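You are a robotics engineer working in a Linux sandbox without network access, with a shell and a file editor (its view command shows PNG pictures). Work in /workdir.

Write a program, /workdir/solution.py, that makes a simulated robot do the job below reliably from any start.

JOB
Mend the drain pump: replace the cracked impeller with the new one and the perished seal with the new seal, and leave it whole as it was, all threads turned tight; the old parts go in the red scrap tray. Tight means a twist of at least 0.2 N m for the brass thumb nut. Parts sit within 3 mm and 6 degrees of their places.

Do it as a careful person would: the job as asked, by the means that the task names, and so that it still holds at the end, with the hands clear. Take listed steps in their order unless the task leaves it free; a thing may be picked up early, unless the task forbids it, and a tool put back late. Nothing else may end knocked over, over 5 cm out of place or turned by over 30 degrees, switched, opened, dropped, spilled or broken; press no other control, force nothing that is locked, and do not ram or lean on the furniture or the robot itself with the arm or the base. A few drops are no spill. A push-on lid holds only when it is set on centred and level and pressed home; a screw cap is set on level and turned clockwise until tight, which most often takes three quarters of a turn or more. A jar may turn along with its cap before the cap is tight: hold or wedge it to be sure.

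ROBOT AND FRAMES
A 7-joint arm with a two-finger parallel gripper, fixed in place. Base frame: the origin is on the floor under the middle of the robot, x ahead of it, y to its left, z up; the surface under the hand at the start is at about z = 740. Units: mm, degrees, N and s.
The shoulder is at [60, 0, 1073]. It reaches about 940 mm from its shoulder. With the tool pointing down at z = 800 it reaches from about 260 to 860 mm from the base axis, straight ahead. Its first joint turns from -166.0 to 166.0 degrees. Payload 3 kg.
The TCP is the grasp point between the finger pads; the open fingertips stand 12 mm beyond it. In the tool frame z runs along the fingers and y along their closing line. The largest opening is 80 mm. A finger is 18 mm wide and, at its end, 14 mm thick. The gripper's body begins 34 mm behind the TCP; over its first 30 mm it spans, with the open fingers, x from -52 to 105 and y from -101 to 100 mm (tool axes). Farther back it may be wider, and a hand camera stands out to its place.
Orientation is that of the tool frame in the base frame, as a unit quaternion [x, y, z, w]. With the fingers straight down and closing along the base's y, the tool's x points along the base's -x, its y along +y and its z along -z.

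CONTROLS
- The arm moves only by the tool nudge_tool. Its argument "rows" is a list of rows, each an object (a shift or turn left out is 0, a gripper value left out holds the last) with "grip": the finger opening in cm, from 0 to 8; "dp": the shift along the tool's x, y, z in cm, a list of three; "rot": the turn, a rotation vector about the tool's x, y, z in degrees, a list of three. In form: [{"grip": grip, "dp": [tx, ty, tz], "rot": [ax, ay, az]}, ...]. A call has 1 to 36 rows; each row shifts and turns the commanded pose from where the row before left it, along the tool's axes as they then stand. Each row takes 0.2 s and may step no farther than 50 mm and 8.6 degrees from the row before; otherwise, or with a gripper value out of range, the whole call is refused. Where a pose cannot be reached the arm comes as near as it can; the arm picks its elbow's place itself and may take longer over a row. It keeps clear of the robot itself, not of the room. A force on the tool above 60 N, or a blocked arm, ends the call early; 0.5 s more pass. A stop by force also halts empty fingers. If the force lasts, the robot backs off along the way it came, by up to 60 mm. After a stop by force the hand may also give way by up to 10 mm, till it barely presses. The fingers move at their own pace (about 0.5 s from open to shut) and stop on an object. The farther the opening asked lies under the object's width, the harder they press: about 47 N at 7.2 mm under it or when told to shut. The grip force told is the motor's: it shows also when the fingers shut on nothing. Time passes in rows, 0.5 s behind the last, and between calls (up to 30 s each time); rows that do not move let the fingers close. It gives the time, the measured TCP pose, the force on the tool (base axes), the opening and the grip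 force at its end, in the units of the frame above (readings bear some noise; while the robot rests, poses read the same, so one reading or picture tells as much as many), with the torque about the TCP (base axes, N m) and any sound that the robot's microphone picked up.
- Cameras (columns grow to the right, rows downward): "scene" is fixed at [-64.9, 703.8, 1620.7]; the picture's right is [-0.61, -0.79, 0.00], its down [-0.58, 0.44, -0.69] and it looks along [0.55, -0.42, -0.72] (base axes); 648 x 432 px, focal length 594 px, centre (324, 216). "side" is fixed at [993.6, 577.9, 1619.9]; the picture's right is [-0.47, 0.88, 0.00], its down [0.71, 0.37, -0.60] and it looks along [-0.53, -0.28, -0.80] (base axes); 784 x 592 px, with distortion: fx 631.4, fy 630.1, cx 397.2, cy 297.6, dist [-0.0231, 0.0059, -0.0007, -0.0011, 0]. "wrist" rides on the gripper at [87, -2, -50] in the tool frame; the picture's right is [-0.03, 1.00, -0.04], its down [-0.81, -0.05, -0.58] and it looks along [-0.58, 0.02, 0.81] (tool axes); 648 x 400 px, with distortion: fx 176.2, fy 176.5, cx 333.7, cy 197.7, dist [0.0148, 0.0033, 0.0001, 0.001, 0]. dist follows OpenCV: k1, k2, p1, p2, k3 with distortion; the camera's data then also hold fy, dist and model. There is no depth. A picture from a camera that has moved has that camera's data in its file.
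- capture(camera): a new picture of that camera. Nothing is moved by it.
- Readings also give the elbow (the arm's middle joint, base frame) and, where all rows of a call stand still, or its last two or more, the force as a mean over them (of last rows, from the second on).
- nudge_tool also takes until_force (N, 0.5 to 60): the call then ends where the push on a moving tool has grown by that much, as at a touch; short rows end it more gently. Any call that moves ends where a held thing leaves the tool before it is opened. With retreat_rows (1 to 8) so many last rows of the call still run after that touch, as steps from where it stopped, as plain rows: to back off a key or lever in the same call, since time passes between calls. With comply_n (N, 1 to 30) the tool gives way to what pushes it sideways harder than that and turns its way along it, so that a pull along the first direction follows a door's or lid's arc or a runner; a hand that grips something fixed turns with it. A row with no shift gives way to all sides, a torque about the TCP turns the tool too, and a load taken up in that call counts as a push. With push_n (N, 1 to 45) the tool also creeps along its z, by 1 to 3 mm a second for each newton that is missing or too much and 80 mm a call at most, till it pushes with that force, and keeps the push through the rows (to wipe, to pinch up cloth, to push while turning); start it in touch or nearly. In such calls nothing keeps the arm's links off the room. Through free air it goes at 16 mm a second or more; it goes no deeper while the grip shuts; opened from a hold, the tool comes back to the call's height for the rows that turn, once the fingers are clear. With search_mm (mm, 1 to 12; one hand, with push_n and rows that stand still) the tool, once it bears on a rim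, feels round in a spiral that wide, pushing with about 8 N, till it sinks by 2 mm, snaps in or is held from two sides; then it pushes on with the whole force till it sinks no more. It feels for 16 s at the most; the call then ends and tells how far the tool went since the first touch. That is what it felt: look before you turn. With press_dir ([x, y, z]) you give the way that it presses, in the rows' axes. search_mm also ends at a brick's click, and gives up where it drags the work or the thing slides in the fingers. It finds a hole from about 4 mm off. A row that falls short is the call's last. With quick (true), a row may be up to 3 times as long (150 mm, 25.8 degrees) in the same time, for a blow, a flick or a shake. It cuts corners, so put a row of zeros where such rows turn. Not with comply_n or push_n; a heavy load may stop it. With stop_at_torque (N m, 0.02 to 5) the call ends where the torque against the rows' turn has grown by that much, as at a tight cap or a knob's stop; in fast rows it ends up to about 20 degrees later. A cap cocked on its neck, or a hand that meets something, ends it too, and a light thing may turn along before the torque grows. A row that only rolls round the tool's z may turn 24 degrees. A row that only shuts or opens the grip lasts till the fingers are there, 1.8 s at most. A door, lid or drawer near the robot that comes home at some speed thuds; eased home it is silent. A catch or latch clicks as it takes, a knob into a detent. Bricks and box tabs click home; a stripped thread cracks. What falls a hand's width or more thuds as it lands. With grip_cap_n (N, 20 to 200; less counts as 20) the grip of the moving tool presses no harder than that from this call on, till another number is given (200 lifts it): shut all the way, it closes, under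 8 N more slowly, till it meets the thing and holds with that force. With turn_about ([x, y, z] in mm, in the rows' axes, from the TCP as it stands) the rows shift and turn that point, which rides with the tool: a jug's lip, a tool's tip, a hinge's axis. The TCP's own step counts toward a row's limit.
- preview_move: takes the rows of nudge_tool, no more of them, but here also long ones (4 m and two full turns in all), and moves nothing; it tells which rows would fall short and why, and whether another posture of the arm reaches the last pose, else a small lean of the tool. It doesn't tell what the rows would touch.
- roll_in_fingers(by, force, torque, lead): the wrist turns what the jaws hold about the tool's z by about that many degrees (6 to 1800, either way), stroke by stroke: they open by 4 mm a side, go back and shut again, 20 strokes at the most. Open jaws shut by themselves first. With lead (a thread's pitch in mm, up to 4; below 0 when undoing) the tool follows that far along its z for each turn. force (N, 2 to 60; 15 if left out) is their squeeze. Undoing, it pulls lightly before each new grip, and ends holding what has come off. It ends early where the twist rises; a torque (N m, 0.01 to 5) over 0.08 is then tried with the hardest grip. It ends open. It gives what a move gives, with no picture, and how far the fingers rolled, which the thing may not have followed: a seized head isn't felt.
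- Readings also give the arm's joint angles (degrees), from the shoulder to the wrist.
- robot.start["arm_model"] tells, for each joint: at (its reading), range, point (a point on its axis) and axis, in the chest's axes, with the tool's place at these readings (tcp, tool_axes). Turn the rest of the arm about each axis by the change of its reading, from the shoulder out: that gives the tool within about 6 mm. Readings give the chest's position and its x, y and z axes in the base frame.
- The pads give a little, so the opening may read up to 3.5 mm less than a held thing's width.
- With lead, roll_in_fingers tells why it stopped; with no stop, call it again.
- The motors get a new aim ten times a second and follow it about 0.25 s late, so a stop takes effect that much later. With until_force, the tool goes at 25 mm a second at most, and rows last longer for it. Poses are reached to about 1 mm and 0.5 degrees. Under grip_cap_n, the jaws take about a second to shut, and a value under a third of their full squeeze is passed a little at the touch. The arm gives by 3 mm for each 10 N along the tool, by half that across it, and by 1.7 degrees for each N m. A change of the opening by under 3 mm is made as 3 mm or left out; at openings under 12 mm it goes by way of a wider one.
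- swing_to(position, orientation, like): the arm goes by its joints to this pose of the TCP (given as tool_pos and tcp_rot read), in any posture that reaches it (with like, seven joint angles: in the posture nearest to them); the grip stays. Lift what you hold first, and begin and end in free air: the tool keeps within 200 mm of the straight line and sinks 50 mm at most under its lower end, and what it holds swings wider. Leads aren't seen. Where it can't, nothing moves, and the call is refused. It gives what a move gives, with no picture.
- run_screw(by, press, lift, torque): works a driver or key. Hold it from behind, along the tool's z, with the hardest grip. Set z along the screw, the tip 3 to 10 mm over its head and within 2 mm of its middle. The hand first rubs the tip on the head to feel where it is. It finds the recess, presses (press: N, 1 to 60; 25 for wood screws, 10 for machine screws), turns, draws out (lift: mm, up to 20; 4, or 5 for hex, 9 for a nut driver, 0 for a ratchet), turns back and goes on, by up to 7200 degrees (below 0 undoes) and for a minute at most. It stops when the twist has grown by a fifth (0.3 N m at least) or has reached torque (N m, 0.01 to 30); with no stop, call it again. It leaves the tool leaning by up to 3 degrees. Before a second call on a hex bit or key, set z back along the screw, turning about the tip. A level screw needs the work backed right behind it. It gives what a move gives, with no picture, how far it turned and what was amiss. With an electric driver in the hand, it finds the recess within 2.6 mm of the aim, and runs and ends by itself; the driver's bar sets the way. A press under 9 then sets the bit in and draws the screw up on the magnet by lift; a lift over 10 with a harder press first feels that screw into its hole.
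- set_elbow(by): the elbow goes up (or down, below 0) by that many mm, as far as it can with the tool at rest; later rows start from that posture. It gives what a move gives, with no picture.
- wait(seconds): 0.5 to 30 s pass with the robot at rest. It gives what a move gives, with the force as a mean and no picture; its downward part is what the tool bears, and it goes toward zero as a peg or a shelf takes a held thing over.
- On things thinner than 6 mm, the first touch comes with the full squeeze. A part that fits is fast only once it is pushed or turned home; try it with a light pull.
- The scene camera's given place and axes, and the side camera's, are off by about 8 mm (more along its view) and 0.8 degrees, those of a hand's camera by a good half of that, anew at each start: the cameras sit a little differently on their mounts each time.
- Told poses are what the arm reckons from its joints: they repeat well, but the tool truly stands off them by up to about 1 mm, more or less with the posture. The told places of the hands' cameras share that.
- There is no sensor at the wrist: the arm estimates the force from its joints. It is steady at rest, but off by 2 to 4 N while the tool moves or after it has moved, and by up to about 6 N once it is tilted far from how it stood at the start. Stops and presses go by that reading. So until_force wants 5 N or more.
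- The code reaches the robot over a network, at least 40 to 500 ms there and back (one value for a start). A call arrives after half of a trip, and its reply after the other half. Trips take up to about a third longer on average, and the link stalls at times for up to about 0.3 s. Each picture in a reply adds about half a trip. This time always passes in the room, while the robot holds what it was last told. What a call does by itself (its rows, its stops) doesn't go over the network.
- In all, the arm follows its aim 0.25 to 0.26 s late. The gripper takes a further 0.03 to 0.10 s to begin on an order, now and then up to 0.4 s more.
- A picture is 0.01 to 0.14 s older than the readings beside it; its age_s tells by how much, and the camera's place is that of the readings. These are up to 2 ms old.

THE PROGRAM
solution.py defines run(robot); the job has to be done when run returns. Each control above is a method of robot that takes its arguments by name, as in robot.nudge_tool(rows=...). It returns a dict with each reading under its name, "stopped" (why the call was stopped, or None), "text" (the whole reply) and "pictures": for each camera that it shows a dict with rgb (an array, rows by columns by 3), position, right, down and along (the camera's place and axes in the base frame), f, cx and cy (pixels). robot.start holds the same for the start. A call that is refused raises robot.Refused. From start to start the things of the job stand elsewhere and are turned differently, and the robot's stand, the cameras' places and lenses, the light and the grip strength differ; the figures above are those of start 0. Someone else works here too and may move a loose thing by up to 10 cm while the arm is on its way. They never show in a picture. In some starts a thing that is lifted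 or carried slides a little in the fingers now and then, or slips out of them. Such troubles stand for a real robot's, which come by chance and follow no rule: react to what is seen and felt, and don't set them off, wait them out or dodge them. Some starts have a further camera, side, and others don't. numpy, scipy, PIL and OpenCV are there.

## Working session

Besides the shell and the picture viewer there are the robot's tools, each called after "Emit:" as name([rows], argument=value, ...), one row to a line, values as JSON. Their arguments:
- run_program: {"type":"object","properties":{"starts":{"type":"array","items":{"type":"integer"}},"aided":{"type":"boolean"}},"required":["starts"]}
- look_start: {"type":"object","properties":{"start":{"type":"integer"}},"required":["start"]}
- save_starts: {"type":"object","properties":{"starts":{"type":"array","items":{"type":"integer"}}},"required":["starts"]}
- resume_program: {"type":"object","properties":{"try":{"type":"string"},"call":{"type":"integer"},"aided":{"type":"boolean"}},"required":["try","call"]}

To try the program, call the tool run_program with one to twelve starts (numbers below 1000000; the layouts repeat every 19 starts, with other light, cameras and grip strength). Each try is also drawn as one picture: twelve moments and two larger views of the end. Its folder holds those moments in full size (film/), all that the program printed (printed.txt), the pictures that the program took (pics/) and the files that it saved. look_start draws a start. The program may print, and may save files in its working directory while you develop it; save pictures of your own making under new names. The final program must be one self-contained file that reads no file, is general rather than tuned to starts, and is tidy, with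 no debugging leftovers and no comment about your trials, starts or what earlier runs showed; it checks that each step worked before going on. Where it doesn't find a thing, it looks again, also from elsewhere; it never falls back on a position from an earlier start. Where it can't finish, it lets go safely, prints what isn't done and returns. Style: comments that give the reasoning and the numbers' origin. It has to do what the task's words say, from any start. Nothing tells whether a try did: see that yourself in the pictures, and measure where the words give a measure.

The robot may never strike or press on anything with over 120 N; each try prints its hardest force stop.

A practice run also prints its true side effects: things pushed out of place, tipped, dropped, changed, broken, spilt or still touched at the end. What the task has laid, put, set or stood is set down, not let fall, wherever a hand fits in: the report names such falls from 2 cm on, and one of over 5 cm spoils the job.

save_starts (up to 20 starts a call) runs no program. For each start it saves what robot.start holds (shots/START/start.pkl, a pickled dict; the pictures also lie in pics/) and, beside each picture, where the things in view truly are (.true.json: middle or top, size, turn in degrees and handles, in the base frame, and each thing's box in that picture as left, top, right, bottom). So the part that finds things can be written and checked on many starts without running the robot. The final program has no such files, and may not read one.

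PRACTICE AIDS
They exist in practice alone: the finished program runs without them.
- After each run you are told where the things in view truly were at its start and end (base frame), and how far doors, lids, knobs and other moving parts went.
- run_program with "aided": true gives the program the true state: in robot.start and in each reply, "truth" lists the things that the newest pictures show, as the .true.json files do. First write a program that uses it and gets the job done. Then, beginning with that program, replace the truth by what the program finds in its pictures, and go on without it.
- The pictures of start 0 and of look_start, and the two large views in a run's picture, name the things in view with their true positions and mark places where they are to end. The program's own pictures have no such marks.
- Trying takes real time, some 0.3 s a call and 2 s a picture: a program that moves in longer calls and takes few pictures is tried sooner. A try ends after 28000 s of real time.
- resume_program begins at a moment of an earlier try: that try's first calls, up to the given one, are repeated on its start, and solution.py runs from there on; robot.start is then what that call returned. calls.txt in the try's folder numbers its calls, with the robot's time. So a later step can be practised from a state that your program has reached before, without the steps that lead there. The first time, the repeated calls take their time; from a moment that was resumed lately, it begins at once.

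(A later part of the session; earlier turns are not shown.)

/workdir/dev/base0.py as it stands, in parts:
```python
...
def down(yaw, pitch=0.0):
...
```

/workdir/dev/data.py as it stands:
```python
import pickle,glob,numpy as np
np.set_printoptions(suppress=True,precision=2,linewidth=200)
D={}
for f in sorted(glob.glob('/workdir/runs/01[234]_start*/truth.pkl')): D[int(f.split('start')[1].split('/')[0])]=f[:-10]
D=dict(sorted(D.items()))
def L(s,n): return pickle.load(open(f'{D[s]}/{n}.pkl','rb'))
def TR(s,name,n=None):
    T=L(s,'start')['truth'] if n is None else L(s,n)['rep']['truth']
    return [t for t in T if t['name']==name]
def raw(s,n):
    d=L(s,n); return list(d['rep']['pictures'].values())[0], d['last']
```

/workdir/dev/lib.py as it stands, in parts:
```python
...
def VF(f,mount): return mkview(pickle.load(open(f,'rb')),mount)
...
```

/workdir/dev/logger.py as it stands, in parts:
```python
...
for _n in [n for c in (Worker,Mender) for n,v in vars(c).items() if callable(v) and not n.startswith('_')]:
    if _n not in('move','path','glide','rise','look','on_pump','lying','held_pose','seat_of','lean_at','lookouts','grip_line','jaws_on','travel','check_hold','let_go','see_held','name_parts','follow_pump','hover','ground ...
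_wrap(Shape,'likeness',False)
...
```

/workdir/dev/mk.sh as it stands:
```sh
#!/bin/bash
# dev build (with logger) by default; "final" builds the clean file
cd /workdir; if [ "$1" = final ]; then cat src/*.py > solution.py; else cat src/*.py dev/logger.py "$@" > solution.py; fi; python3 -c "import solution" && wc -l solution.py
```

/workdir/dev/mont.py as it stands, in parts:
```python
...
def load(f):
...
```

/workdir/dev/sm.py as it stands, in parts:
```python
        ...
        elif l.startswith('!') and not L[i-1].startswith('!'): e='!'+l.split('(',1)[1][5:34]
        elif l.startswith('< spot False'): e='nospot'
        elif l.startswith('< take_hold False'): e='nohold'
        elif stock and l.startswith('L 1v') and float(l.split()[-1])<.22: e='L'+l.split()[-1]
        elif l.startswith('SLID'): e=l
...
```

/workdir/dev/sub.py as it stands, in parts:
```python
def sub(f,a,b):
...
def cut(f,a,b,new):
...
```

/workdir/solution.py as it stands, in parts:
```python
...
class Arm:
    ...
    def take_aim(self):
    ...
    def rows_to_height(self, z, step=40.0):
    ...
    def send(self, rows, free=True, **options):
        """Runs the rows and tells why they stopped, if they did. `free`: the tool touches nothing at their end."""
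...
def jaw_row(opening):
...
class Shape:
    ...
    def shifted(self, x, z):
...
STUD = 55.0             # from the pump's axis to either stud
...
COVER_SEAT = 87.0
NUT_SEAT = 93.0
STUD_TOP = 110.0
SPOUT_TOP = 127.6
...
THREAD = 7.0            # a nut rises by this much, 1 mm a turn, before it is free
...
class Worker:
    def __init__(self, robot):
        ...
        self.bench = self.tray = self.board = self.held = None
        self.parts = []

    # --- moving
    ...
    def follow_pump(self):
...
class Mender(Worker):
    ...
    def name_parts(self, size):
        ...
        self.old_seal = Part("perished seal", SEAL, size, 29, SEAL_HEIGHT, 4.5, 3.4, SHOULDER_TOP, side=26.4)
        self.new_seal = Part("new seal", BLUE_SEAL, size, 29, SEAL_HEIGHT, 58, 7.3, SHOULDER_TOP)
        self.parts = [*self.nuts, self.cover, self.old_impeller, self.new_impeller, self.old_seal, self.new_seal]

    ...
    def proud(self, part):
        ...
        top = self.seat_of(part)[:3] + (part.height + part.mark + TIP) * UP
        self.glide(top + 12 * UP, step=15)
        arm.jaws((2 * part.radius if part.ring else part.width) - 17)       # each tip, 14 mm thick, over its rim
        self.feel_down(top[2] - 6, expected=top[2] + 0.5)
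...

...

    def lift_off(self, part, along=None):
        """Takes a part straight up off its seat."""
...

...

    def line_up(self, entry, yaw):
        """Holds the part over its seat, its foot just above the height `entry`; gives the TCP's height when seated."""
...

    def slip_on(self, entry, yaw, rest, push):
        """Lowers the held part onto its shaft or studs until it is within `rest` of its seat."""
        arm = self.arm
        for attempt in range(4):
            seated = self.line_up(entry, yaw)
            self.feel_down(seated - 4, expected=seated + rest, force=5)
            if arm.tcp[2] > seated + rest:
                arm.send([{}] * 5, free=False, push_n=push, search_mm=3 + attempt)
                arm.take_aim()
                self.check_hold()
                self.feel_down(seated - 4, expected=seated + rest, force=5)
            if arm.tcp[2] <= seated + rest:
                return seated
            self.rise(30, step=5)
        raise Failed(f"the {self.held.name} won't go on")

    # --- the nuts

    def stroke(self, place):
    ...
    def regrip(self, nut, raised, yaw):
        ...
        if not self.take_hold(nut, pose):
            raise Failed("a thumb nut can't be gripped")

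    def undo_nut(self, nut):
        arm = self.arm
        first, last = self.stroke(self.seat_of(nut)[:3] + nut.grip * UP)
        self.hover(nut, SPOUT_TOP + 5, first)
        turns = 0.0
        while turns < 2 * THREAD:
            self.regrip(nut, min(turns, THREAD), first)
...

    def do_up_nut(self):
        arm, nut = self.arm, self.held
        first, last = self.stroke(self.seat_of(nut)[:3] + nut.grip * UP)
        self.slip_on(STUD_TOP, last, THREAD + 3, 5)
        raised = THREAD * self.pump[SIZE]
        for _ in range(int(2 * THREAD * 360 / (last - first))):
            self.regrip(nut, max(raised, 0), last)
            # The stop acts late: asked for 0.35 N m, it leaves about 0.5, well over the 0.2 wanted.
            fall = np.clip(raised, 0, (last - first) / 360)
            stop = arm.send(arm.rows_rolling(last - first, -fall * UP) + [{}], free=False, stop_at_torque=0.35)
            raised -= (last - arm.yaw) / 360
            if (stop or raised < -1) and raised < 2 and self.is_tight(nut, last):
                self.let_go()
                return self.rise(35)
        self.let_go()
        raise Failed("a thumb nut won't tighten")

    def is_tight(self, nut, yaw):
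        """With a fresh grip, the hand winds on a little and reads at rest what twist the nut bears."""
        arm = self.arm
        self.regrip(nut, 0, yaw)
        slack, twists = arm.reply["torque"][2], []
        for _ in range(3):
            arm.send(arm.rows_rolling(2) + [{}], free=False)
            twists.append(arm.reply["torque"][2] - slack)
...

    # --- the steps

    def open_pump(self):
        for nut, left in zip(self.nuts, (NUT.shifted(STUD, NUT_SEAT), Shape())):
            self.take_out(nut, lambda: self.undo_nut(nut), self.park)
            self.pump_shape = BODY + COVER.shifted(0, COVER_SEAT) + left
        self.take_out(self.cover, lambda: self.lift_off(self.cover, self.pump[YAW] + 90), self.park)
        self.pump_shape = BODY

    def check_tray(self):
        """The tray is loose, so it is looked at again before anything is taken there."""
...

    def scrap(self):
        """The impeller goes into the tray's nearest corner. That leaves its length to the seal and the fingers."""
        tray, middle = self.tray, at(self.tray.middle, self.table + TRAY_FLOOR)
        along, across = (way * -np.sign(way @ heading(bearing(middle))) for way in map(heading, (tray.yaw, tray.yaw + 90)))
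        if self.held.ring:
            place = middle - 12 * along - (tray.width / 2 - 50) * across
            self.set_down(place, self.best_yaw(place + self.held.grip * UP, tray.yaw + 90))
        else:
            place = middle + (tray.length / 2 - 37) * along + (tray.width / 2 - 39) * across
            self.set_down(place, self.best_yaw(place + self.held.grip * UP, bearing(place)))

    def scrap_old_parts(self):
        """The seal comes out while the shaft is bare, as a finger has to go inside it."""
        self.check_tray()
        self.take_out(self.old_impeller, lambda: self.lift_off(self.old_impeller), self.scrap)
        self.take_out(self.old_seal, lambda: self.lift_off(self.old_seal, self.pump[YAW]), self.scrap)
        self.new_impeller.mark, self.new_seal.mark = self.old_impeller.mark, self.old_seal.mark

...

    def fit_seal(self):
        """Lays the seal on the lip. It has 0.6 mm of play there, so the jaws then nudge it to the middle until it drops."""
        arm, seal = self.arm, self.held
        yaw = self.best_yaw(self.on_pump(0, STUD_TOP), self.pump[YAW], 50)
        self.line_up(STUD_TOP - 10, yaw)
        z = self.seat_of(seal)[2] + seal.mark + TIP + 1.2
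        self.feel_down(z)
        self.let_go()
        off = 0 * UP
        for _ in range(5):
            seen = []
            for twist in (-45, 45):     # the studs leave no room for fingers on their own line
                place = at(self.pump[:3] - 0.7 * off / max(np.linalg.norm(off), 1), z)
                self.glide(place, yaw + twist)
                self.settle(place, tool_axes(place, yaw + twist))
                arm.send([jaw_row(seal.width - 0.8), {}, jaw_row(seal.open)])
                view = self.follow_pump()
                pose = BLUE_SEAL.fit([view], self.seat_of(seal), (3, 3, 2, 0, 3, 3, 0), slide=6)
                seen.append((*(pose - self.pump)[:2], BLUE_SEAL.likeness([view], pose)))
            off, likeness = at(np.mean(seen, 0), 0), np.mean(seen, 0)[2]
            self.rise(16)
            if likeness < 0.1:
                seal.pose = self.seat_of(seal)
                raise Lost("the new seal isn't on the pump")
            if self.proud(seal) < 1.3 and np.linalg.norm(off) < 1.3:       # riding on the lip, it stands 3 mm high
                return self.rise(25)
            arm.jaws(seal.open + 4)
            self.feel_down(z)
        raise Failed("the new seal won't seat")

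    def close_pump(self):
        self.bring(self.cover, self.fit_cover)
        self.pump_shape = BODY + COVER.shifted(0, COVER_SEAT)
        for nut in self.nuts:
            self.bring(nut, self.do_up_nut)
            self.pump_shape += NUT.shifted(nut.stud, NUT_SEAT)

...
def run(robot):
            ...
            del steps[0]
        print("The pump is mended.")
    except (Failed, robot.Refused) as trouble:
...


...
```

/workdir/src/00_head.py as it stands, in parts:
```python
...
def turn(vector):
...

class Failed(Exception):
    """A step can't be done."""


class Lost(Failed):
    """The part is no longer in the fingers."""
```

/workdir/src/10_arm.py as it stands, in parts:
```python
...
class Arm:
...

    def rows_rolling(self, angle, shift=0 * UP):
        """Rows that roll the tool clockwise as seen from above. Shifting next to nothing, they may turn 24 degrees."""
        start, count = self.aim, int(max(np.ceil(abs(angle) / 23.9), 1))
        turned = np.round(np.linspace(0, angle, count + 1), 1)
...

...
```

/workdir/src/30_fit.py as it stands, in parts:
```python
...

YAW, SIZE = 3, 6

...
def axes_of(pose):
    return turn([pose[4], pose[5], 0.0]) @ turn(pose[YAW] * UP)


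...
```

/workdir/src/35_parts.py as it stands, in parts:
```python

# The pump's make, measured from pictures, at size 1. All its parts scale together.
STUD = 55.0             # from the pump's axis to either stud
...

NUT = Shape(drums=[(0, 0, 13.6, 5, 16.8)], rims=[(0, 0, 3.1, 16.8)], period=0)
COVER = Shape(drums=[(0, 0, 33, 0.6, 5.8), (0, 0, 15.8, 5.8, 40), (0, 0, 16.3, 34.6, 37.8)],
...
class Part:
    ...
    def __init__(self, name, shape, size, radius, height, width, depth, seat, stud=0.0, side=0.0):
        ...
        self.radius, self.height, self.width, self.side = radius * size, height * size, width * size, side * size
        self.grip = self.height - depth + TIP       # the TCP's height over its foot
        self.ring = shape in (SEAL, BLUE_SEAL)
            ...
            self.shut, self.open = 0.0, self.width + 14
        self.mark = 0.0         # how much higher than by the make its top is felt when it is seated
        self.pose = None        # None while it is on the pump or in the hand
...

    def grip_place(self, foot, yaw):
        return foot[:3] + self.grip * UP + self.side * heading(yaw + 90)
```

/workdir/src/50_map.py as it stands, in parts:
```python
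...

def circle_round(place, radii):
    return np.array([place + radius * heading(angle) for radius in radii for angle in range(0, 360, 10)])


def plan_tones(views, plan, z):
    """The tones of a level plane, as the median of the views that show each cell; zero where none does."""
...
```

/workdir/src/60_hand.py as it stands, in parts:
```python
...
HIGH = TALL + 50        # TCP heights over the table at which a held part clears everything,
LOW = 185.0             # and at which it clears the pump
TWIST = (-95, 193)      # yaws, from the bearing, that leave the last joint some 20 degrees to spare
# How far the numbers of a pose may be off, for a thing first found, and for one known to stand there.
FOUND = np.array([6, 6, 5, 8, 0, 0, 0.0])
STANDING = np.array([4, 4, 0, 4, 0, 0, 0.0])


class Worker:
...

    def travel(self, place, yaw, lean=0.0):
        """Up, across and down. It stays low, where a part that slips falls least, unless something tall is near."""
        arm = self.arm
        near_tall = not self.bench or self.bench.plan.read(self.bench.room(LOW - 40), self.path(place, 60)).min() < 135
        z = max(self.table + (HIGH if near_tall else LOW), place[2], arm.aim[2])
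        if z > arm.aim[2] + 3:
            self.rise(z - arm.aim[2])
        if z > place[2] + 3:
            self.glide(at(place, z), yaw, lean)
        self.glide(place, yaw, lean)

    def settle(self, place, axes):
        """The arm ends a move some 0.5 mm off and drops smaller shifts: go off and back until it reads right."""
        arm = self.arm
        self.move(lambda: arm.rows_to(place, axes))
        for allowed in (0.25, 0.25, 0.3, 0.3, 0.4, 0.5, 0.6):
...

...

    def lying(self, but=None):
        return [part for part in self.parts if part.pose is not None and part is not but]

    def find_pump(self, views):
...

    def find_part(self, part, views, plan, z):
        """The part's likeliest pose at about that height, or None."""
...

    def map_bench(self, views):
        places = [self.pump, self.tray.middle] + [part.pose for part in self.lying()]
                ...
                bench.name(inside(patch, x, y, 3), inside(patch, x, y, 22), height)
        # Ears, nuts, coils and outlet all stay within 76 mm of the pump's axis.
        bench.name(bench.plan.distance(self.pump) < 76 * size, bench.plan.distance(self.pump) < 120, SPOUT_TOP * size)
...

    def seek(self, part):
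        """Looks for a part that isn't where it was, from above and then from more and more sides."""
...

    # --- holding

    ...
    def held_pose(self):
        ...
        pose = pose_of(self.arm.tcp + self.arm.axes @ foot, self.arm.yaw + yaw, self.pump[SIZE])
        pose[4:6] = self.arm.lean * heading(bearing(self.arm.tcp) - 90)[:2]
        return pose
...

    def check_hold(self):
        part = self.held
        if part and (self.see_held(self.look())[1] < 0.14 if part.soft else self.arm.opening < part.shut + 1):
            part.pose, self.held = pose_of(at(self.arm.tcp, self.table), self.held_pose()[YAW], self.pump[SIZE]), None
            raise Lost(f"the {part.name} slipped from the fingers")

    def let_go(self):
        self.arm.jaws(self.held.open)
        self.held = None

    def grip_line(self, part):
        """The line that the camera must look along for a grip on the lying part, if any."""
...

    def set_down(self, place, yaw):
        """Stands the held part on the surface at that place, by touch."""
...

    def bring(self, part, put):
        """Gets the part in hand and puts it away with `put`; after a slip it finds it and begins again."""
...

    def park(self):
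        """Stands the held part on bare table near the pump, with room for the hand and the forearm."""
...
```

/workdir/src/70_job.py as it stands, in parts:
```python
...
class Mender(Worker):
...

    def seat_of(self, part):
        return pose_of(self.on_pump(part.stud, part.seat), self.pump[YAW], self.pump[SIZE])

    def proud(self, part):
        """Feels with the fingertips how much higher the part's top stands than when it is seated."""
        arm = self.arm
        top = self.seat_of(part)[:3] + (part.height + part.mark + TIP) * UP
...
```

```bash
cd /workdir && cp -r src bak/src_029 && cat dev/sub.py && cat > tmp/ed.py <<'E'
import sys; sys.path.insert(0,'dev')
from sub import *
sub('35','''# The pump's make, measured''','''class Brass(Shape):
    """Many things have round edges, so a nut must also be yellower than what lies round it."""

    def yellowness(self, view, pixels):
        """About 1.1 for brass and 0.5 at most for tables. The copper coils and the tray are too red to count."""
        _, red, blue = np.moveaxis(sample(view.tones, pixels), -1, 0)
        return -blue - 2 * np.maximum(red - 0.45, 0)

    def evidence(self, view, pixels):
        spots = cv2.morphologyEx(self.yellowness(view, pixels), cv2.MORPH_TOPHAT, disc(12))
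        return super().evidence(view, pixels) * np.minimum(cv2.dilate(spots, disc(2)), 0.5)

    def likeness(self, views, pose):
        circles = placed(circle_round(14 * UP, (8, 27)), pose).reshape(2, -1, 3)        # on it, and round it
        contrasts = [np.subtract(*np.median(self.yellowness(view, view.project(circles)), 1))
                     for view in views if sample(view.clear, view.project(circles))[0].mean() > 0.5]
        return super().likeness(views, pose) * np.clip(np.median(contrasts or [0]) / 0.3, 0, 1)


# The pump's make, measured''')
sub('35','NUT = Shape(','NUT = Brass(')
sub('50','''def circle_round(place, radii):
    return np.array([place + radius * heading(angle) for radius in radii for angle in range(0, 360, 10)])


''','')
sub('00','''class Failed(''','''def circle_round(place, radii):
    return np.array([place + radius * heading(angle) for radius in radii for angle in range(0, 360, 10)])


class Failed(''')
E
python3 tmp/ed.py; cat > dev/t11.py <<'E'
"""nut / cover likeness in recorded views: close (spot) and from above"""
import sys; sys.path.insert(0,'/workdir/dev')
from lib import *
import re
for d in sorted(glob.glob('runs/028_*')+glob.glob('runs/029_*')):
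    if not glob.glob(d+'/state_open_pump.pkl'): continue
    st=pickle.load(open(d+'/state_open_pump.pkl','rb')); log=open(d+'/log.txt').read(); o=[]
    for n in re.findall(r'spot thumb nut\s+#\d+ (v\d\d\d)',log):
        v=VF(f'{d}/{n}.pkl',st['mount']); p=min(st['poses'][:2],key=lambda p:apart(p,v.tcp)); p=NUT.fit([v],p,STANDING,slide=8)
        o.append(f'{NUT.likeness([v],p):.2f}/{Shape.likeness(NUT,[v],p):.2f}')
    n=re.search(r'check_tray.*? (v\d\d\d)',log,re.S)[1]; v=VF(f'{d}/{n}.pkl',st['mount'])
    for sh,P in ((NUT,st['poses'][:2]),(COVER,st['poses'][2:3])):
        c=[sh.fit([v],p,FOUND,slide=2) for p in sh.search([v],Plan([st['pump']],300,2),st['table']+4,st['pump'][SIZE],8)]
        s=[(min(apart(p,q) for q in P)<15,sh.likeness([v],p)) for p in c]
        o.append(f"| T{[round(float(b),2) for a,b in s if a]} F{max([b for a,b in s if not a],default=0):.2f}")
    print(d[5:],*o)
d='runs/029_start0'; st=pickle.load(open(d+'/state_take_stock.pkl','rb')); vs=[VF(f'{d}/v01{i}.pkl',st['mount']) for i in (3,4)]
for z,m in ((4,240),(100,70)):
    print([(*np.round(local(p[:3],st['pump'])).astype(int).tolist(),round(float(NUT.likeness(vs,p)),2)) for p in [NUT.fit(vs,p,FOUND,slide=2) for p in NUT.search(vs,Plan([st['pump']],m,2),st['table']+z,st['pump'][SIZE],5)]])
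E
python3 dev/t11.py
```

```text
def sub(f,a,b):
    f='/workdir/src/'+[x for x in __import__('os').listdir('/workdir/src') if x.startswith(f)][0] if not f.endswith('.py') else f
    s=open(f).read(); assert s.count(a)==1,(f,a,s.count(a)); open(f,'w').write(s.replace(a,b))

def cut(f,a,b,new):
    f='/workdir/src/'+[x for x in __import__('os').listdir('/workdir/src') if x.startswith(f)][0]
    s=open(f).read(); i=s.index(a); j=s.index(b,i) if b else len(s); open(f,'w').write(s[:i]+new+s[j:])
028_start1 0.45/0.45 0.45/0.45 | T[0.42, 0.4] F0.36 | T[0.42] F0.27
028_start13 0.48/0.48 0.45/0.45 | T[0.35, 0.0] F0.05 | T[0.37] F0.26
028_start6 0.44/0.44 0.46/0.46 | T[0.4, 0.43] F0.22 | T[] F0.30
028_start8 0.44/0.44 0.43/0.43 | T[0.43] F0.24 | T[] F0.23
029_start10 0.49/0.49 0.49/0.49 | T[0.42, 0.41] F0.17 | T[0.46] F0.25
029_start2 0.43/0.43 0.41/0.41 | T[0.36] F0.13 | T[0.33] F0.22
029_start3 0.50/0.50 | T[] F0.28 | T[] F0.22
029_start4 0.52/0.52 0.45/0.45 | T[0.35, 0.43] F0.24 | T[] F0.24
029_start5 0.46/0.46 0.46/0.46 | T[0.42, 0.41] F0.16 | T[] F0.29
029_start7 0.46/0.46 0.47/0.47 | T[] F0.20 | T[] F0.18
029_start9 0.50/0.50 0.50/0.50 | T[0.34] F0.21 | T[] F0.23
[(103, 21, 5, 0.24), (54, -4, 2, 0.22), (-36, 19, 3, 0.22), (-81, 0, 7, 0.07), (41, -27, 8, 0.14)]
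[(-56, 0, 102, 0.42), (55, 0, 93, 0.36), (1, 2, 103, 0.16), (-35, -27, 98, 0.0), (-2, -40, 103, 0.0)]
```

```bash
cd /workdir && for p in "cover" "new impeller" "new seal"; do echo -n "$p: "; cat runs/02[1-9]*/log.txt | grep -A3 "> spot $p" | grep 'L 1v' | awk '{print $NF}' | sort | tr '\n' ' '; echo; done
```

```text
cover: 0.06 0.32 0.32 0.34 0.36 0.37 0.37 0.38 0.38 0.39 0.39 0.39 0.41 
new impeller: 0.03 0.04 0.10 0.13 0.23 0.27 0.28 0.28 0.29 0.29 0.30 0.30 0.31 0.32 0.32 0.33 0.34 0.35 0.37 0.38 0.38 0.38 0.42 
new seal: 0.24 0.25 0.25 0.26 0.26 0.27 0.27 0.27 0.27 0.27 0.27 0.28 0.28 
```

```bash
cd /workdir && cat > tmp/ed.py <<'E'
import sys; sys.path.insert(0,'dev')
from sub import *
sub('10','''    def rows_rolling(self, angle, shift=0 * UP):''','''    def rows_rolling(self, angle, shift=0 * UP, step=23.9):''')
sub('10','abs(angle) / 23.9','abs(angle) / step')
sub('35','''        self.mark = 0.0  ''','''        self.least = {NUT: 0.26, COVER: 0.24}.get(shape, 0.165)         # about 60 % of its usual likeness
        self.mark = 0.0  ''')
sub('35','''    def grip_place(self, foot, yaw):
        return foot[:3] + self.grip * UP + self.side * heading(yaw + 90)''','''    def grip_place(self, pose, yaw):
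        """Where the TCP holds the part that lies at that pose, also if it lies tilted."""
        pads = self.side * heading(yaw + 90) + (self.grip - 8) * UP
        return pose[:3] + turn([*pose[TILT], 0]) @ pads + 8 * UP''')
sub('30','YAW, SIZE = 3, 6','YAW, TILT, SIZE = 3, slice(4, 6), 6')
sub('30','turn([pose[4], pose[5], 0.0])','turn([*pose[TILT], 0])')
sub('60','pose[4:6] =','pose[TILT] =')
sub('60','''# How far the numbers of a pose may be off, for a thing first found, and for one known to stand there.
FOUND = np.array([6, 6, 5, 8, 0, 0, 0.0])
STANDING = np.array([4, 4, 0, 4, 0, 0, 0.0])
''','''# How far the numbers of a pose may be off: for a thing first found, known to stand there, or fallen on the pump.
FOUND = np.array([6, 6, 5, 8, 0, 0, 0.0])
STANDING = np.array([4, 4, 0, 4, 0, 0, 0.0])
FALLEN = np.array([5, 5, 6, 6, 8, 8, 0.0])
''')
sub('60','LOW = 185.0 ','LOW = 175.0 ')
cut('60','    def travel(','    def settle(','''    def travel(self, place, yaw, lean=0.0):
        """Up, across and down. It stays low, where a part that slips falls least, unless something tall is near."""
        arm, bench = self.arm, self.bench
        near_tall = not bench or bench.plan.read(bench.room(LOW), self.path(place, 60)).min() < 135
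        z = max(self.table + (HIGH if near_tall else LOW), place[2], arm.aim[2])
        if apart(place, arm.aim) > 5 or abs(yaw - arm.yaw) > 10:
            if z > arm.aim[2] + 3:
                self.rise(z - arm.aim[2])
            self.glide(at(place, z), yaw, lean)
        if bench and bench.clearances(place, [yaw])[0] < 5 and self.feel_down(place[2]):
            raise Blocked("something is in the hand's way")
        if np.linalg.norm(place - arm.aim) + abs(yaw - arm.yaw) + abs(lean - arm.lean) > 2:
            self.glide(place, yaw, lean)

''')
sub('00','''class Lost(Failed):''','''class Blocked(Failed):
    """The hand can't get down to a place."""


class Lost(Failed):''')
cut('60','    def find_part(','    def map_bench(','''    def find_part(self, part, views, plan, z, ruled_out=()):
        """The part's likeliest pose at about that height, or None."""
        best, best_score, on_pump = None, part.least, z > self.table + 40
        others = [self.seat_of(other) if other.pose is None else other.pose for other in self.parts
                  if other is not part and (other.pose is not None or other.shape is NUT)]
        for pose in part.shape.search(views, plan, z, self.pump[SIZE], 8):
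            pose = part.shape.fit(views, pose, FALLEN if on_pump else FOUND, slide=2)
            if apart(pose, SHOULDER) > 920 or any(np.linalg.norm((pose - p)[:3]) < 15 for p in [*others, *ruled_out]):
                continue
            score = part.shape.likeness(views, pose)
            if self.bench:              # labels, lids and floor tiles have round marks too
                unfit = (self.bench.heights == TALL) | ~self.bench.top
                score -= 0.2 * self.bench.plan.read(unfit, circle_round(pose[:3], [part.radius + 15])).mean()
                if part.pose is not None:       # one not seen before is itself on the map, as an unknown thing
                    score -= self.bench.plan.read(unfit, circle_round(pose[:3], [part.radius / 2])).mean()
            if score > best_score and (on_pump or apart(pose, self.pump) > 75):
                best, best_score = pose, score
        return best

''')
cut('60','    def seek(','    # --- holding','''    def guesses(self, part):
        """Where a part may lie: as last known, then wherever views from more and more sides show something like it."""
        last, views, tried = part.pose, [], []
        if last[2] > self.table + 40 or apart(last, self.pump) > 100:
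            yield last
        for side, spread, margin in ((90, 90, 200), (0, 150, 300), (90, 280, 500)):
            views += [self.look_from_above(last[:3] + way * spread * heading(bearing(last) + side)) for way in (1, -1)]
            levels = [(Plan([last], margin, 2), self.table + 4)] * 2
            if apart(last, self.pump) < 100:
                levels[:0] = [(Plan([self.pump], 70, 2), self.on_pump(0, part.seat + up)[2]) for up in (4, 18)]
            for plan, z in levels:
                pose = self.find_part(part, views, plan, z, tried)
                if pose is not None:
                    pose[YAW] = last[YAW] + wrap(pose[YAW] - last[YAW], part.shape.period or 360)
                    tried.append(pose)
                    yield pose

    def spot(self, part, pose):
        """Looks from close by whether the part lies at about that pose, and if so notes just where."""
        view, pose, doubt = self.look(), pose.copy(), STANDING
        if pose[2] > self.table + 40:
            doubt = FALLEN
        elif part.ring:                 # it may lie across a rail
            doubt = STANDING + (0, 0, 2, 0, 0, 0, 0)
        else:                           # what it stands on is known better than seen
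            pose[2] = self.table + max([0] + [floor for patch, floor, _ in self.stands() if inside(patch, *pose[:2], 0)])
        pose = part.shape.fit([view], pose, doubt, slide=8)
        if part.shape.likeness([view], pose) < part.least:
            return False
        part.pose = pose
        return True

    def seek(self, part):
        """Finds a loose part, and leaves the open hand over it."""
        for pose in self.guesses(part):
            grip = pose[:3] + part.grip * UP
            try:
                self.travel(grip + 38 * UP, self.best_yaw(grip, self.grip_line(part, pose)))
            except Blocked:
                continue
            self.arm.jaws(max(part.open, 50))
            if self.spot(part, pose):
                return
        raise Failed(f"the {part.name} can't be found or reached")

''')
cut('60','    def map_bench(','        # Ears, nuts','''    def stands(self):
        """The flat things on the table, each with the heights of its floor and of its top."""
        size = self.pump[SIZE]
        base = Patch(self.pump[:2], 180 * size, 130 * size, self.pump[YAW], 1)
        return [stand for stand in ((self.tray, TRAY_FLOOR, TRAY_RIM), (self.board, BOARD_TOP, RAIL_TOP), (base, 12, 12))
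                if stand[0]]

    def map_bench(self, views):
        places = [self.pump, self.tray.middle] + [part.pose for part in self.lying()]
        bench = self.bench = Bench(views, places, self.table, self.pump_shape, self.pump)
        x, y, size = bench.plan.x, bench.plan.y, self.pump[SIZE]
        for patch, _, top in self.stands():
            bench.name(inside(patch, x, y, 3), inside(patch, x, y, 22), top)
''')
sub('60','''    def lying(self, but=None):
        return [part for part in self.parts if part.pose is not None and part is not but]
''','''    def seat_of(self, part):
        return pose_of(self.on_pump(part.stud, part.seat), self.pump[YAW], self.pump[SIZE])

    def lying(self):
        return [part for part in self.parts if part.pose is not None]
''')
sub('70','''    def seat_of(self, part):
        return pose_of(self.on_pump(part.stud, part.seat), self.pump[YAW], self.pump[SIZE])

''','')
cut('60','    def check_hold(','    def let_go(','''    def check_hold(self):
        """A part that has slipped out is taken to have fallen straight down."""
        part = self.held
        if part and (self.see_held(self.look())[1] < 0.14 if part.soft else self.arm.opening < part.shut + 1):
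            pose, seat = self.held_pose(), self.seat_of(part)
            place = seat[:3] + 6 * UP if apart(pose, seat) < 15 else at(pose, self.table)
            part.pose, self.held = pose_of(place, pose[YAW], pose[SIZE]), None
            raise Lost(f"the {part.name} slipped from the fingers")

''')
cut('60','    def grip_line(','    def set_down(','''    def grip_line(self, part, pose):
        """The line that the camera must look along for a grip on the part at that pose, if any."""
        if part.shape is COVER:         # both ears in view
            return pose[YAW] + 90
        if pose[2] > self.table + 40:   # fingers beside the studs and the spout
            return self.pump[YAW]
        if part.ring and self.board and inside(self.board, *pose[:2], 0):       # fingers beside the rails
            return self.board.yaw
        return None

    def pick_up(self, part):
        """Takes the part that was just spotted under the hand, unless a finger comes down on it or the jaws miss it."""
        arm, pose = self.arm, part.pose
        grip = part.grip_place(pose, arm.yaw)
        above = at(grip, max(arm.aim[2] - 10, grip[2] + 25))
        arm.jaws(part.open)
        self.settle(above, tool_axes(above, arm.yaw))
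        if self.feel_down(grip[2], expected=grip[2] + 3):
            if arm.tcp[2] > grip[2] + 0.5 * part.depth:
                return
            self.rise(1.2)
        if self.take_hold(part, pose):
            self.rise(25, step=6)
            self.check_hold()
        else:
            arm.jaws(part.open)

''')
sub('35','''        self.grip = self.height - depth + TIP       # the TCP's height over its foot''','''        self.depth, self.grip = depth, self.height - depth + TIP        # grip: the TCP's height over its foot''')
cut('60','    def bring(','    def park(','')
sub('60','bench.room(LOW - 40)','bench.room(LOW)')
E
python3 tmp/ed.py
```

```text
(no output)
```

```bash
cd /workdir && cat > tmp/ed.py <<'E'
import sys; sys.path.insert(0,'dev')
from sub import *
sub('70','SEAL_HEIGHT, 58, 7.3,','SEAL_HEIGHT, 58, 9.0,')
sub('70','''        self.glide(top + 12 * UP, step=15)
''','''        self.glide(top + (12 if part.pose is None else 30) * UP, step=15)       # one that fell may stand high
''')
cut('70','    def lift_off(','    def line_up(','''    def lift_off(self, part, height, aside):
        """Tries to draw a part, which stands that high over its seat, straight up."""
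        arm, pose, yaw = self.arm, self.seat_of(part), self.arm.yaw
        pose[2] += part.mark + height
        grip = part.grip_place(pose, yaw) + aside * heading(yaw + 90)
        arm.jaws(part.open)
        self.settle(at(grip, pose[2] + part.height + TIP + 5), tool_axes(pose, yaw))
        self.feel_down(grip[2])
        if arm.tcp[2] < grip[2] + 1.5 and self.take_hold(part, pose):
            if part.shape is IMPELLER:
                self.wring(grip[2] - height + 17, 9)
            # Under a harder pull the pump, which weighs 20 to 25 N, would come along.
            stop = arm.send(arm.rows_to_height(grip[2] - height + 33, 4), until_force=14)
            self.check_hold()
            if not stop or "left the tool" in stop:
                return
            self.rise(-5, step=3)
            self.held, part.pose = None, pose
        arm.jaws(part.open)

    def take_off(self, part, aside):
        """Tries to take a part off its seat, and tells whether it was felt there at all."""
        seat = self.seat_of(part)
        grip = seat[:3] + part.grip * UP
        if part.shape is NUT:
            yaw = self.stroke(grip)[0]
        elif part.shape is IMPELLER:
            yaw = self.best_yaw(grip, spare=35)
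        else:
            yaw = self.best_yaw(grip, self.grip_line(part, seat))
        self.hover(part, part.seat + 40, yaw)
        height = self.proud(part)
        if not -2.5 < height < (15 if part.shape is IMPELLER else THREAD + 2):
            part.pose = seat
            return False
        if part.pose is None and not part.mark and height < 2:
            part.mark, height = height, 0.0
        if part.shape is NUT:
            self.undo_nut(part, height)
        else:
            self.lift_off(part, height, aside)
        return True

    def fetch(self, part):
        """Gets the part in hand, from its seat or from wherever it lies."""
        for aside in (0, -0.8, 0.8, 0, -1.4, 0):        # a finger has but 1 mm of play inside the old seal
            over_seat = part.pose is None or apart(part.pose, self.seat_of(part)) < 3
            if part.soft or not (over_seat and self.take_off(part, aside * part.ring)):
                self.seek(part)
                if part.soft and np.linalg.norm((part.pose - self.seat_of(part))[:3]) < 5:
                    return              # the new seal has fallen where it belongs
                self.pick_up(part)
                if self.held and self.arm.lean > 1.5 and not part.ring:
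                    self.park()         # taken at full stretch, with the hand leaning, it sits askew
            if self.held:
                return
        raise Failed(f"the {part.name} can't be taken")

    def bring(self, part, put):
        """Fetches the part and puts it in place with `put`; after a slip it begins again."""
        for _ in range(6):
            try:
                self.fetch(part)
                return put()
            except Lost as trouble:
                print(f"Trying again, as {trouble}.")
        raise Failed(f"the {part.name} can't be put in place")

''')
cut('70','    def slip_on(','    # --- the nuts','''    def slip_on(self, entry, yaw, rest, push):
        """Lowers the held part onto its shaft or studs until it is within `rest` of its seat."""
        arm, part = self.arm, self.held
        for search in (3, 5):
            seated = self.line_up(entry, yaw)
            self.feel_down(seated - 4, expected=seated + rest, force=5)
            if arm.tcp[2] > seated + rest:
                arm.send([{}] * 5, free=False, push_n=push, search_mm=search)
                arm.take_aim()
                self.check_hold()
                self.feel_down(seated - 4, expected=seated + rest, force=5)
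            if arm.tcp[2] <= seated + rest:
                return seated
            self.rise(30, step=5)
        self.park()                     # stood on the table and taken anew, it sits straight in the fingers again
        raise Lost(f"the {part.name} wouldn't go on")

''')
sub('70','''            raise Failed("a thumb nut can't be gripped")''','''            arm.jaws(nut.open)
            nut.pose = pose
            raise Lost("the thumb nut isn't on its stud")''')
sub('70','''    def undo_nut(self, nut):
        arm = self.arm
''','''    def undo_nut(self, nut, turns):
        """Unscrews a nut that is already undone by so many turns, and lifts it off."""
        arm = self.arm
''')
sub('70','''        self.hover(nut, SPOUT_TOP + 5, first)
        turns = 0.0
''','')
cut('70','    def do_up_nut(','    # --- the steps','''    def do_up_nut(self):
        arm, nut = self.arm, self.held
        first, last = self.stroke(self.seat_of(nut)[:3] + nut.grip * UP)
        self.slip_on(STUD_TOP, last, THREAD + 3, 5)
        raised, stop = THREAD * self.pump[SIZE], None
        while raised > -THREAD:
            self.regrip(nut, max(raised, 0), last)
            # The 0.2 N m wanted, and 0.15 that a reading may be off; less once the pads must be slipping.
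            torque = 0.35 if raised > -2 else 0.25
            # A twist felt in a fast stroke only counts if the nut also bears it slowly, with a fresh grip.
            if stop and arm.send(arm.rows_rolling(48, step=4), free=False, stop_at_torque=torque):
                break
            angle = arm.yaw - first
            rows = arm.rows_rolling(angle, -np.clip(raised, 0, angle / 360) * UP) + [{}]
            stop = arm.send(rows, free=False, stop_at_torque=torque)
            raised -= max(last - arm.yaw, 60) / 360
        self.let_go()
        if self.proud(nut) > 2:
            raise Lost("the thumb nut has jammed short of the cover")
        self.rise(25)
        if raised <= -THREAD:
            self.unsure.append("the fingers slipped on a thumb nut before it was felt to be tight")

''')
cut('70','    def open_pump(','    def check_tray(','''    def open_pump(self):
        for nut, left in zip(self.nuts, (NUT.shifted(STUD, NUT_SEAT), Shape())):
            self.bring(nut, self.park)
            self.pump_shape = BODY + COVER.shifted(0, COVER_SEAT) + left
        self.bring(self.cover, self.park)
        self.pump_shape = BODY

''')
sub('70','''        self.take_out(self.old_impeller, lambda: self.lift_off(self.old_impeller), self.scrap)
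        self.take_out(self.old_seal, lambda: self.lift_off(self.old_seal, self.pump[YAW]), self.scrap)
''','''        self.bring(self.old_impeller, self.scrap)
        self.bring(self.old_seal, self.scrap)
''')
cut('70','    def scrap(self)','    def scrap_old_parts','''    def scrap(self):
        """The impeller goes into the tray's nearest corner. That leaves its length to the seal and the fingers."""
        tray, part, middle = self.tray, self.held, at(self.tray.middle, self.table + TRAY_FLOOR)
        ways = heading(tray.yaw), heading(tray.yaw + 90)
        along, across = (way * -np.sign(way @ heading(bearing(middle))) for way in ways)
        if part.ring:
            place = middle - 12 * along - (tray.width / 2 - 50) * across
        else:
            place = middle + (tray.length / 2 - 37) * along + (tray.width / 2 - 39) * across
        self.set_down(place, self.best_yaw(place + part.grip * UP, tray.yaw + 90 if part.ring else bearing(place)))
        self.arm.jaws(70)
        self.spot(part, part.pose)

''')
cut('70','    def fit_seal(','    def close_pump','''    def fit_seal(self):
        """Lays the seal on the lip. It has 0.6 mm of play there, so the jaws nudge it to the middle until it drops."""
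        arm, seal = self.arm, self.new_seal
        yaw = self.best_yaw(self.on_pump(0, STUD_TOP), self.pump[YAW], 50)
        if self.held:
            self.line_up(STUD_TOP - 10, yaw)
        else:
            arm.jaws(seal.open + 4)
            self.hover(seal, STUD_TOP, yaw)
        z, off = self.seat_of(seal)[2] + seal.mark + TIP + 1.2, 0 * UP
        for _ in range(5):
            self.feel_down(z)
            arm.jaws(seal.open)
            self.held, seal.pose = None, self.seat_of(seal)
            if arm.tcp[2] > z + 3:
                raise Lost("the new seal lies askew")
            seen = []
            for twist in (-45, 45):     # the studs leave no room for fingers on their own line
                place = at(self.pump[:3] - 0.7 * off / max(np.linalg.norm(off), 1), z)
                self.glide(place, yaw + twist)
                self.settle(place, tool_axes(place, yaw + twist))
                arm.send([jaw_row(seal.width - 0.8), {}, jaw_row(seal.open)])
                view = self.follow_pump()
                pose = BLUE_SEAL.fit([view], self.seat_of(seal), (3, 3, 2, 0, 3, 3, 0), slide=6)
                seen.append((*(pose - self.pump)[:2], BLUE_SEAL.likeness([view], pose)))
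            off, likeness = at(np.mean(seen, 0), 0), np.mean(seen, 0)[2]
            self.rise(16)
            if likeness < 0.1:
                raise Lost("the new seal isn't on the pump")
            seal.pose = None
            if self.proud(seal) < 1.3 and np.linalg.norm(off) < 1.3:       # riding on the lip, it stands 3 mm high
                return self.rise(25)
            arm.jaws(seal.open + 4)
        raise Failed("the new seal won't seat")

''')
sub('60','''        self.parts = []
''','''        self.parts, self.unsure = [], []
''')
sub('70','''        print("The pump is mended.")''','''        print("; ".join(["The pump is put together with its new parts"] + mender.unsure) + ".")''')
E
python3 tmp/ed.py && sed -i "s/'lookouts','grip_line'/'lookouts','guesses','stands','grip_line'/" dev/logger.py && python3 - <<'E'
s=open('/workdir/dev/sm.py').read()
s=s.replace("""(undo_nut|lift_off \\w|fit_\\w\\w|do_up|seek \\w+)""","""(undo_nut|lift_off \\w|fit_\\w\\w|do_up|scrap$)""")
s=s.replace("""        elif l.startswith('< spot False')""","""        elif l.startswith('> find_part') and stock: e='f'
        elif l.startswith('< spot False')""")
s=s.replace("float(l.split()[-1])<.22","float(l.split()[-1])<.235")
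open('/workdir/dev/sm.py','w').write(s)
E
dev/mk.sh && python3 -m pyflakes solution.py 2>/dev/null | head; python3 -c "import ast;ast.parse(open('/workdir/solution.py').read())"; python3 dev/t9.py runs/029_start3 runs/029_start9
```

```text
1614 solution.py
029_start3 sea err 0.6 true 0.34 false 0.08 imp err 0.7 true 0.42 false 0.16 tray [180. 117.] board [211. 131.]
029_start9 sea err 0.9 true 0.43 false 0.07 imp err 1.1 true 0.27 false 0.14 tray [181. 117.] board [195. 127.]
```

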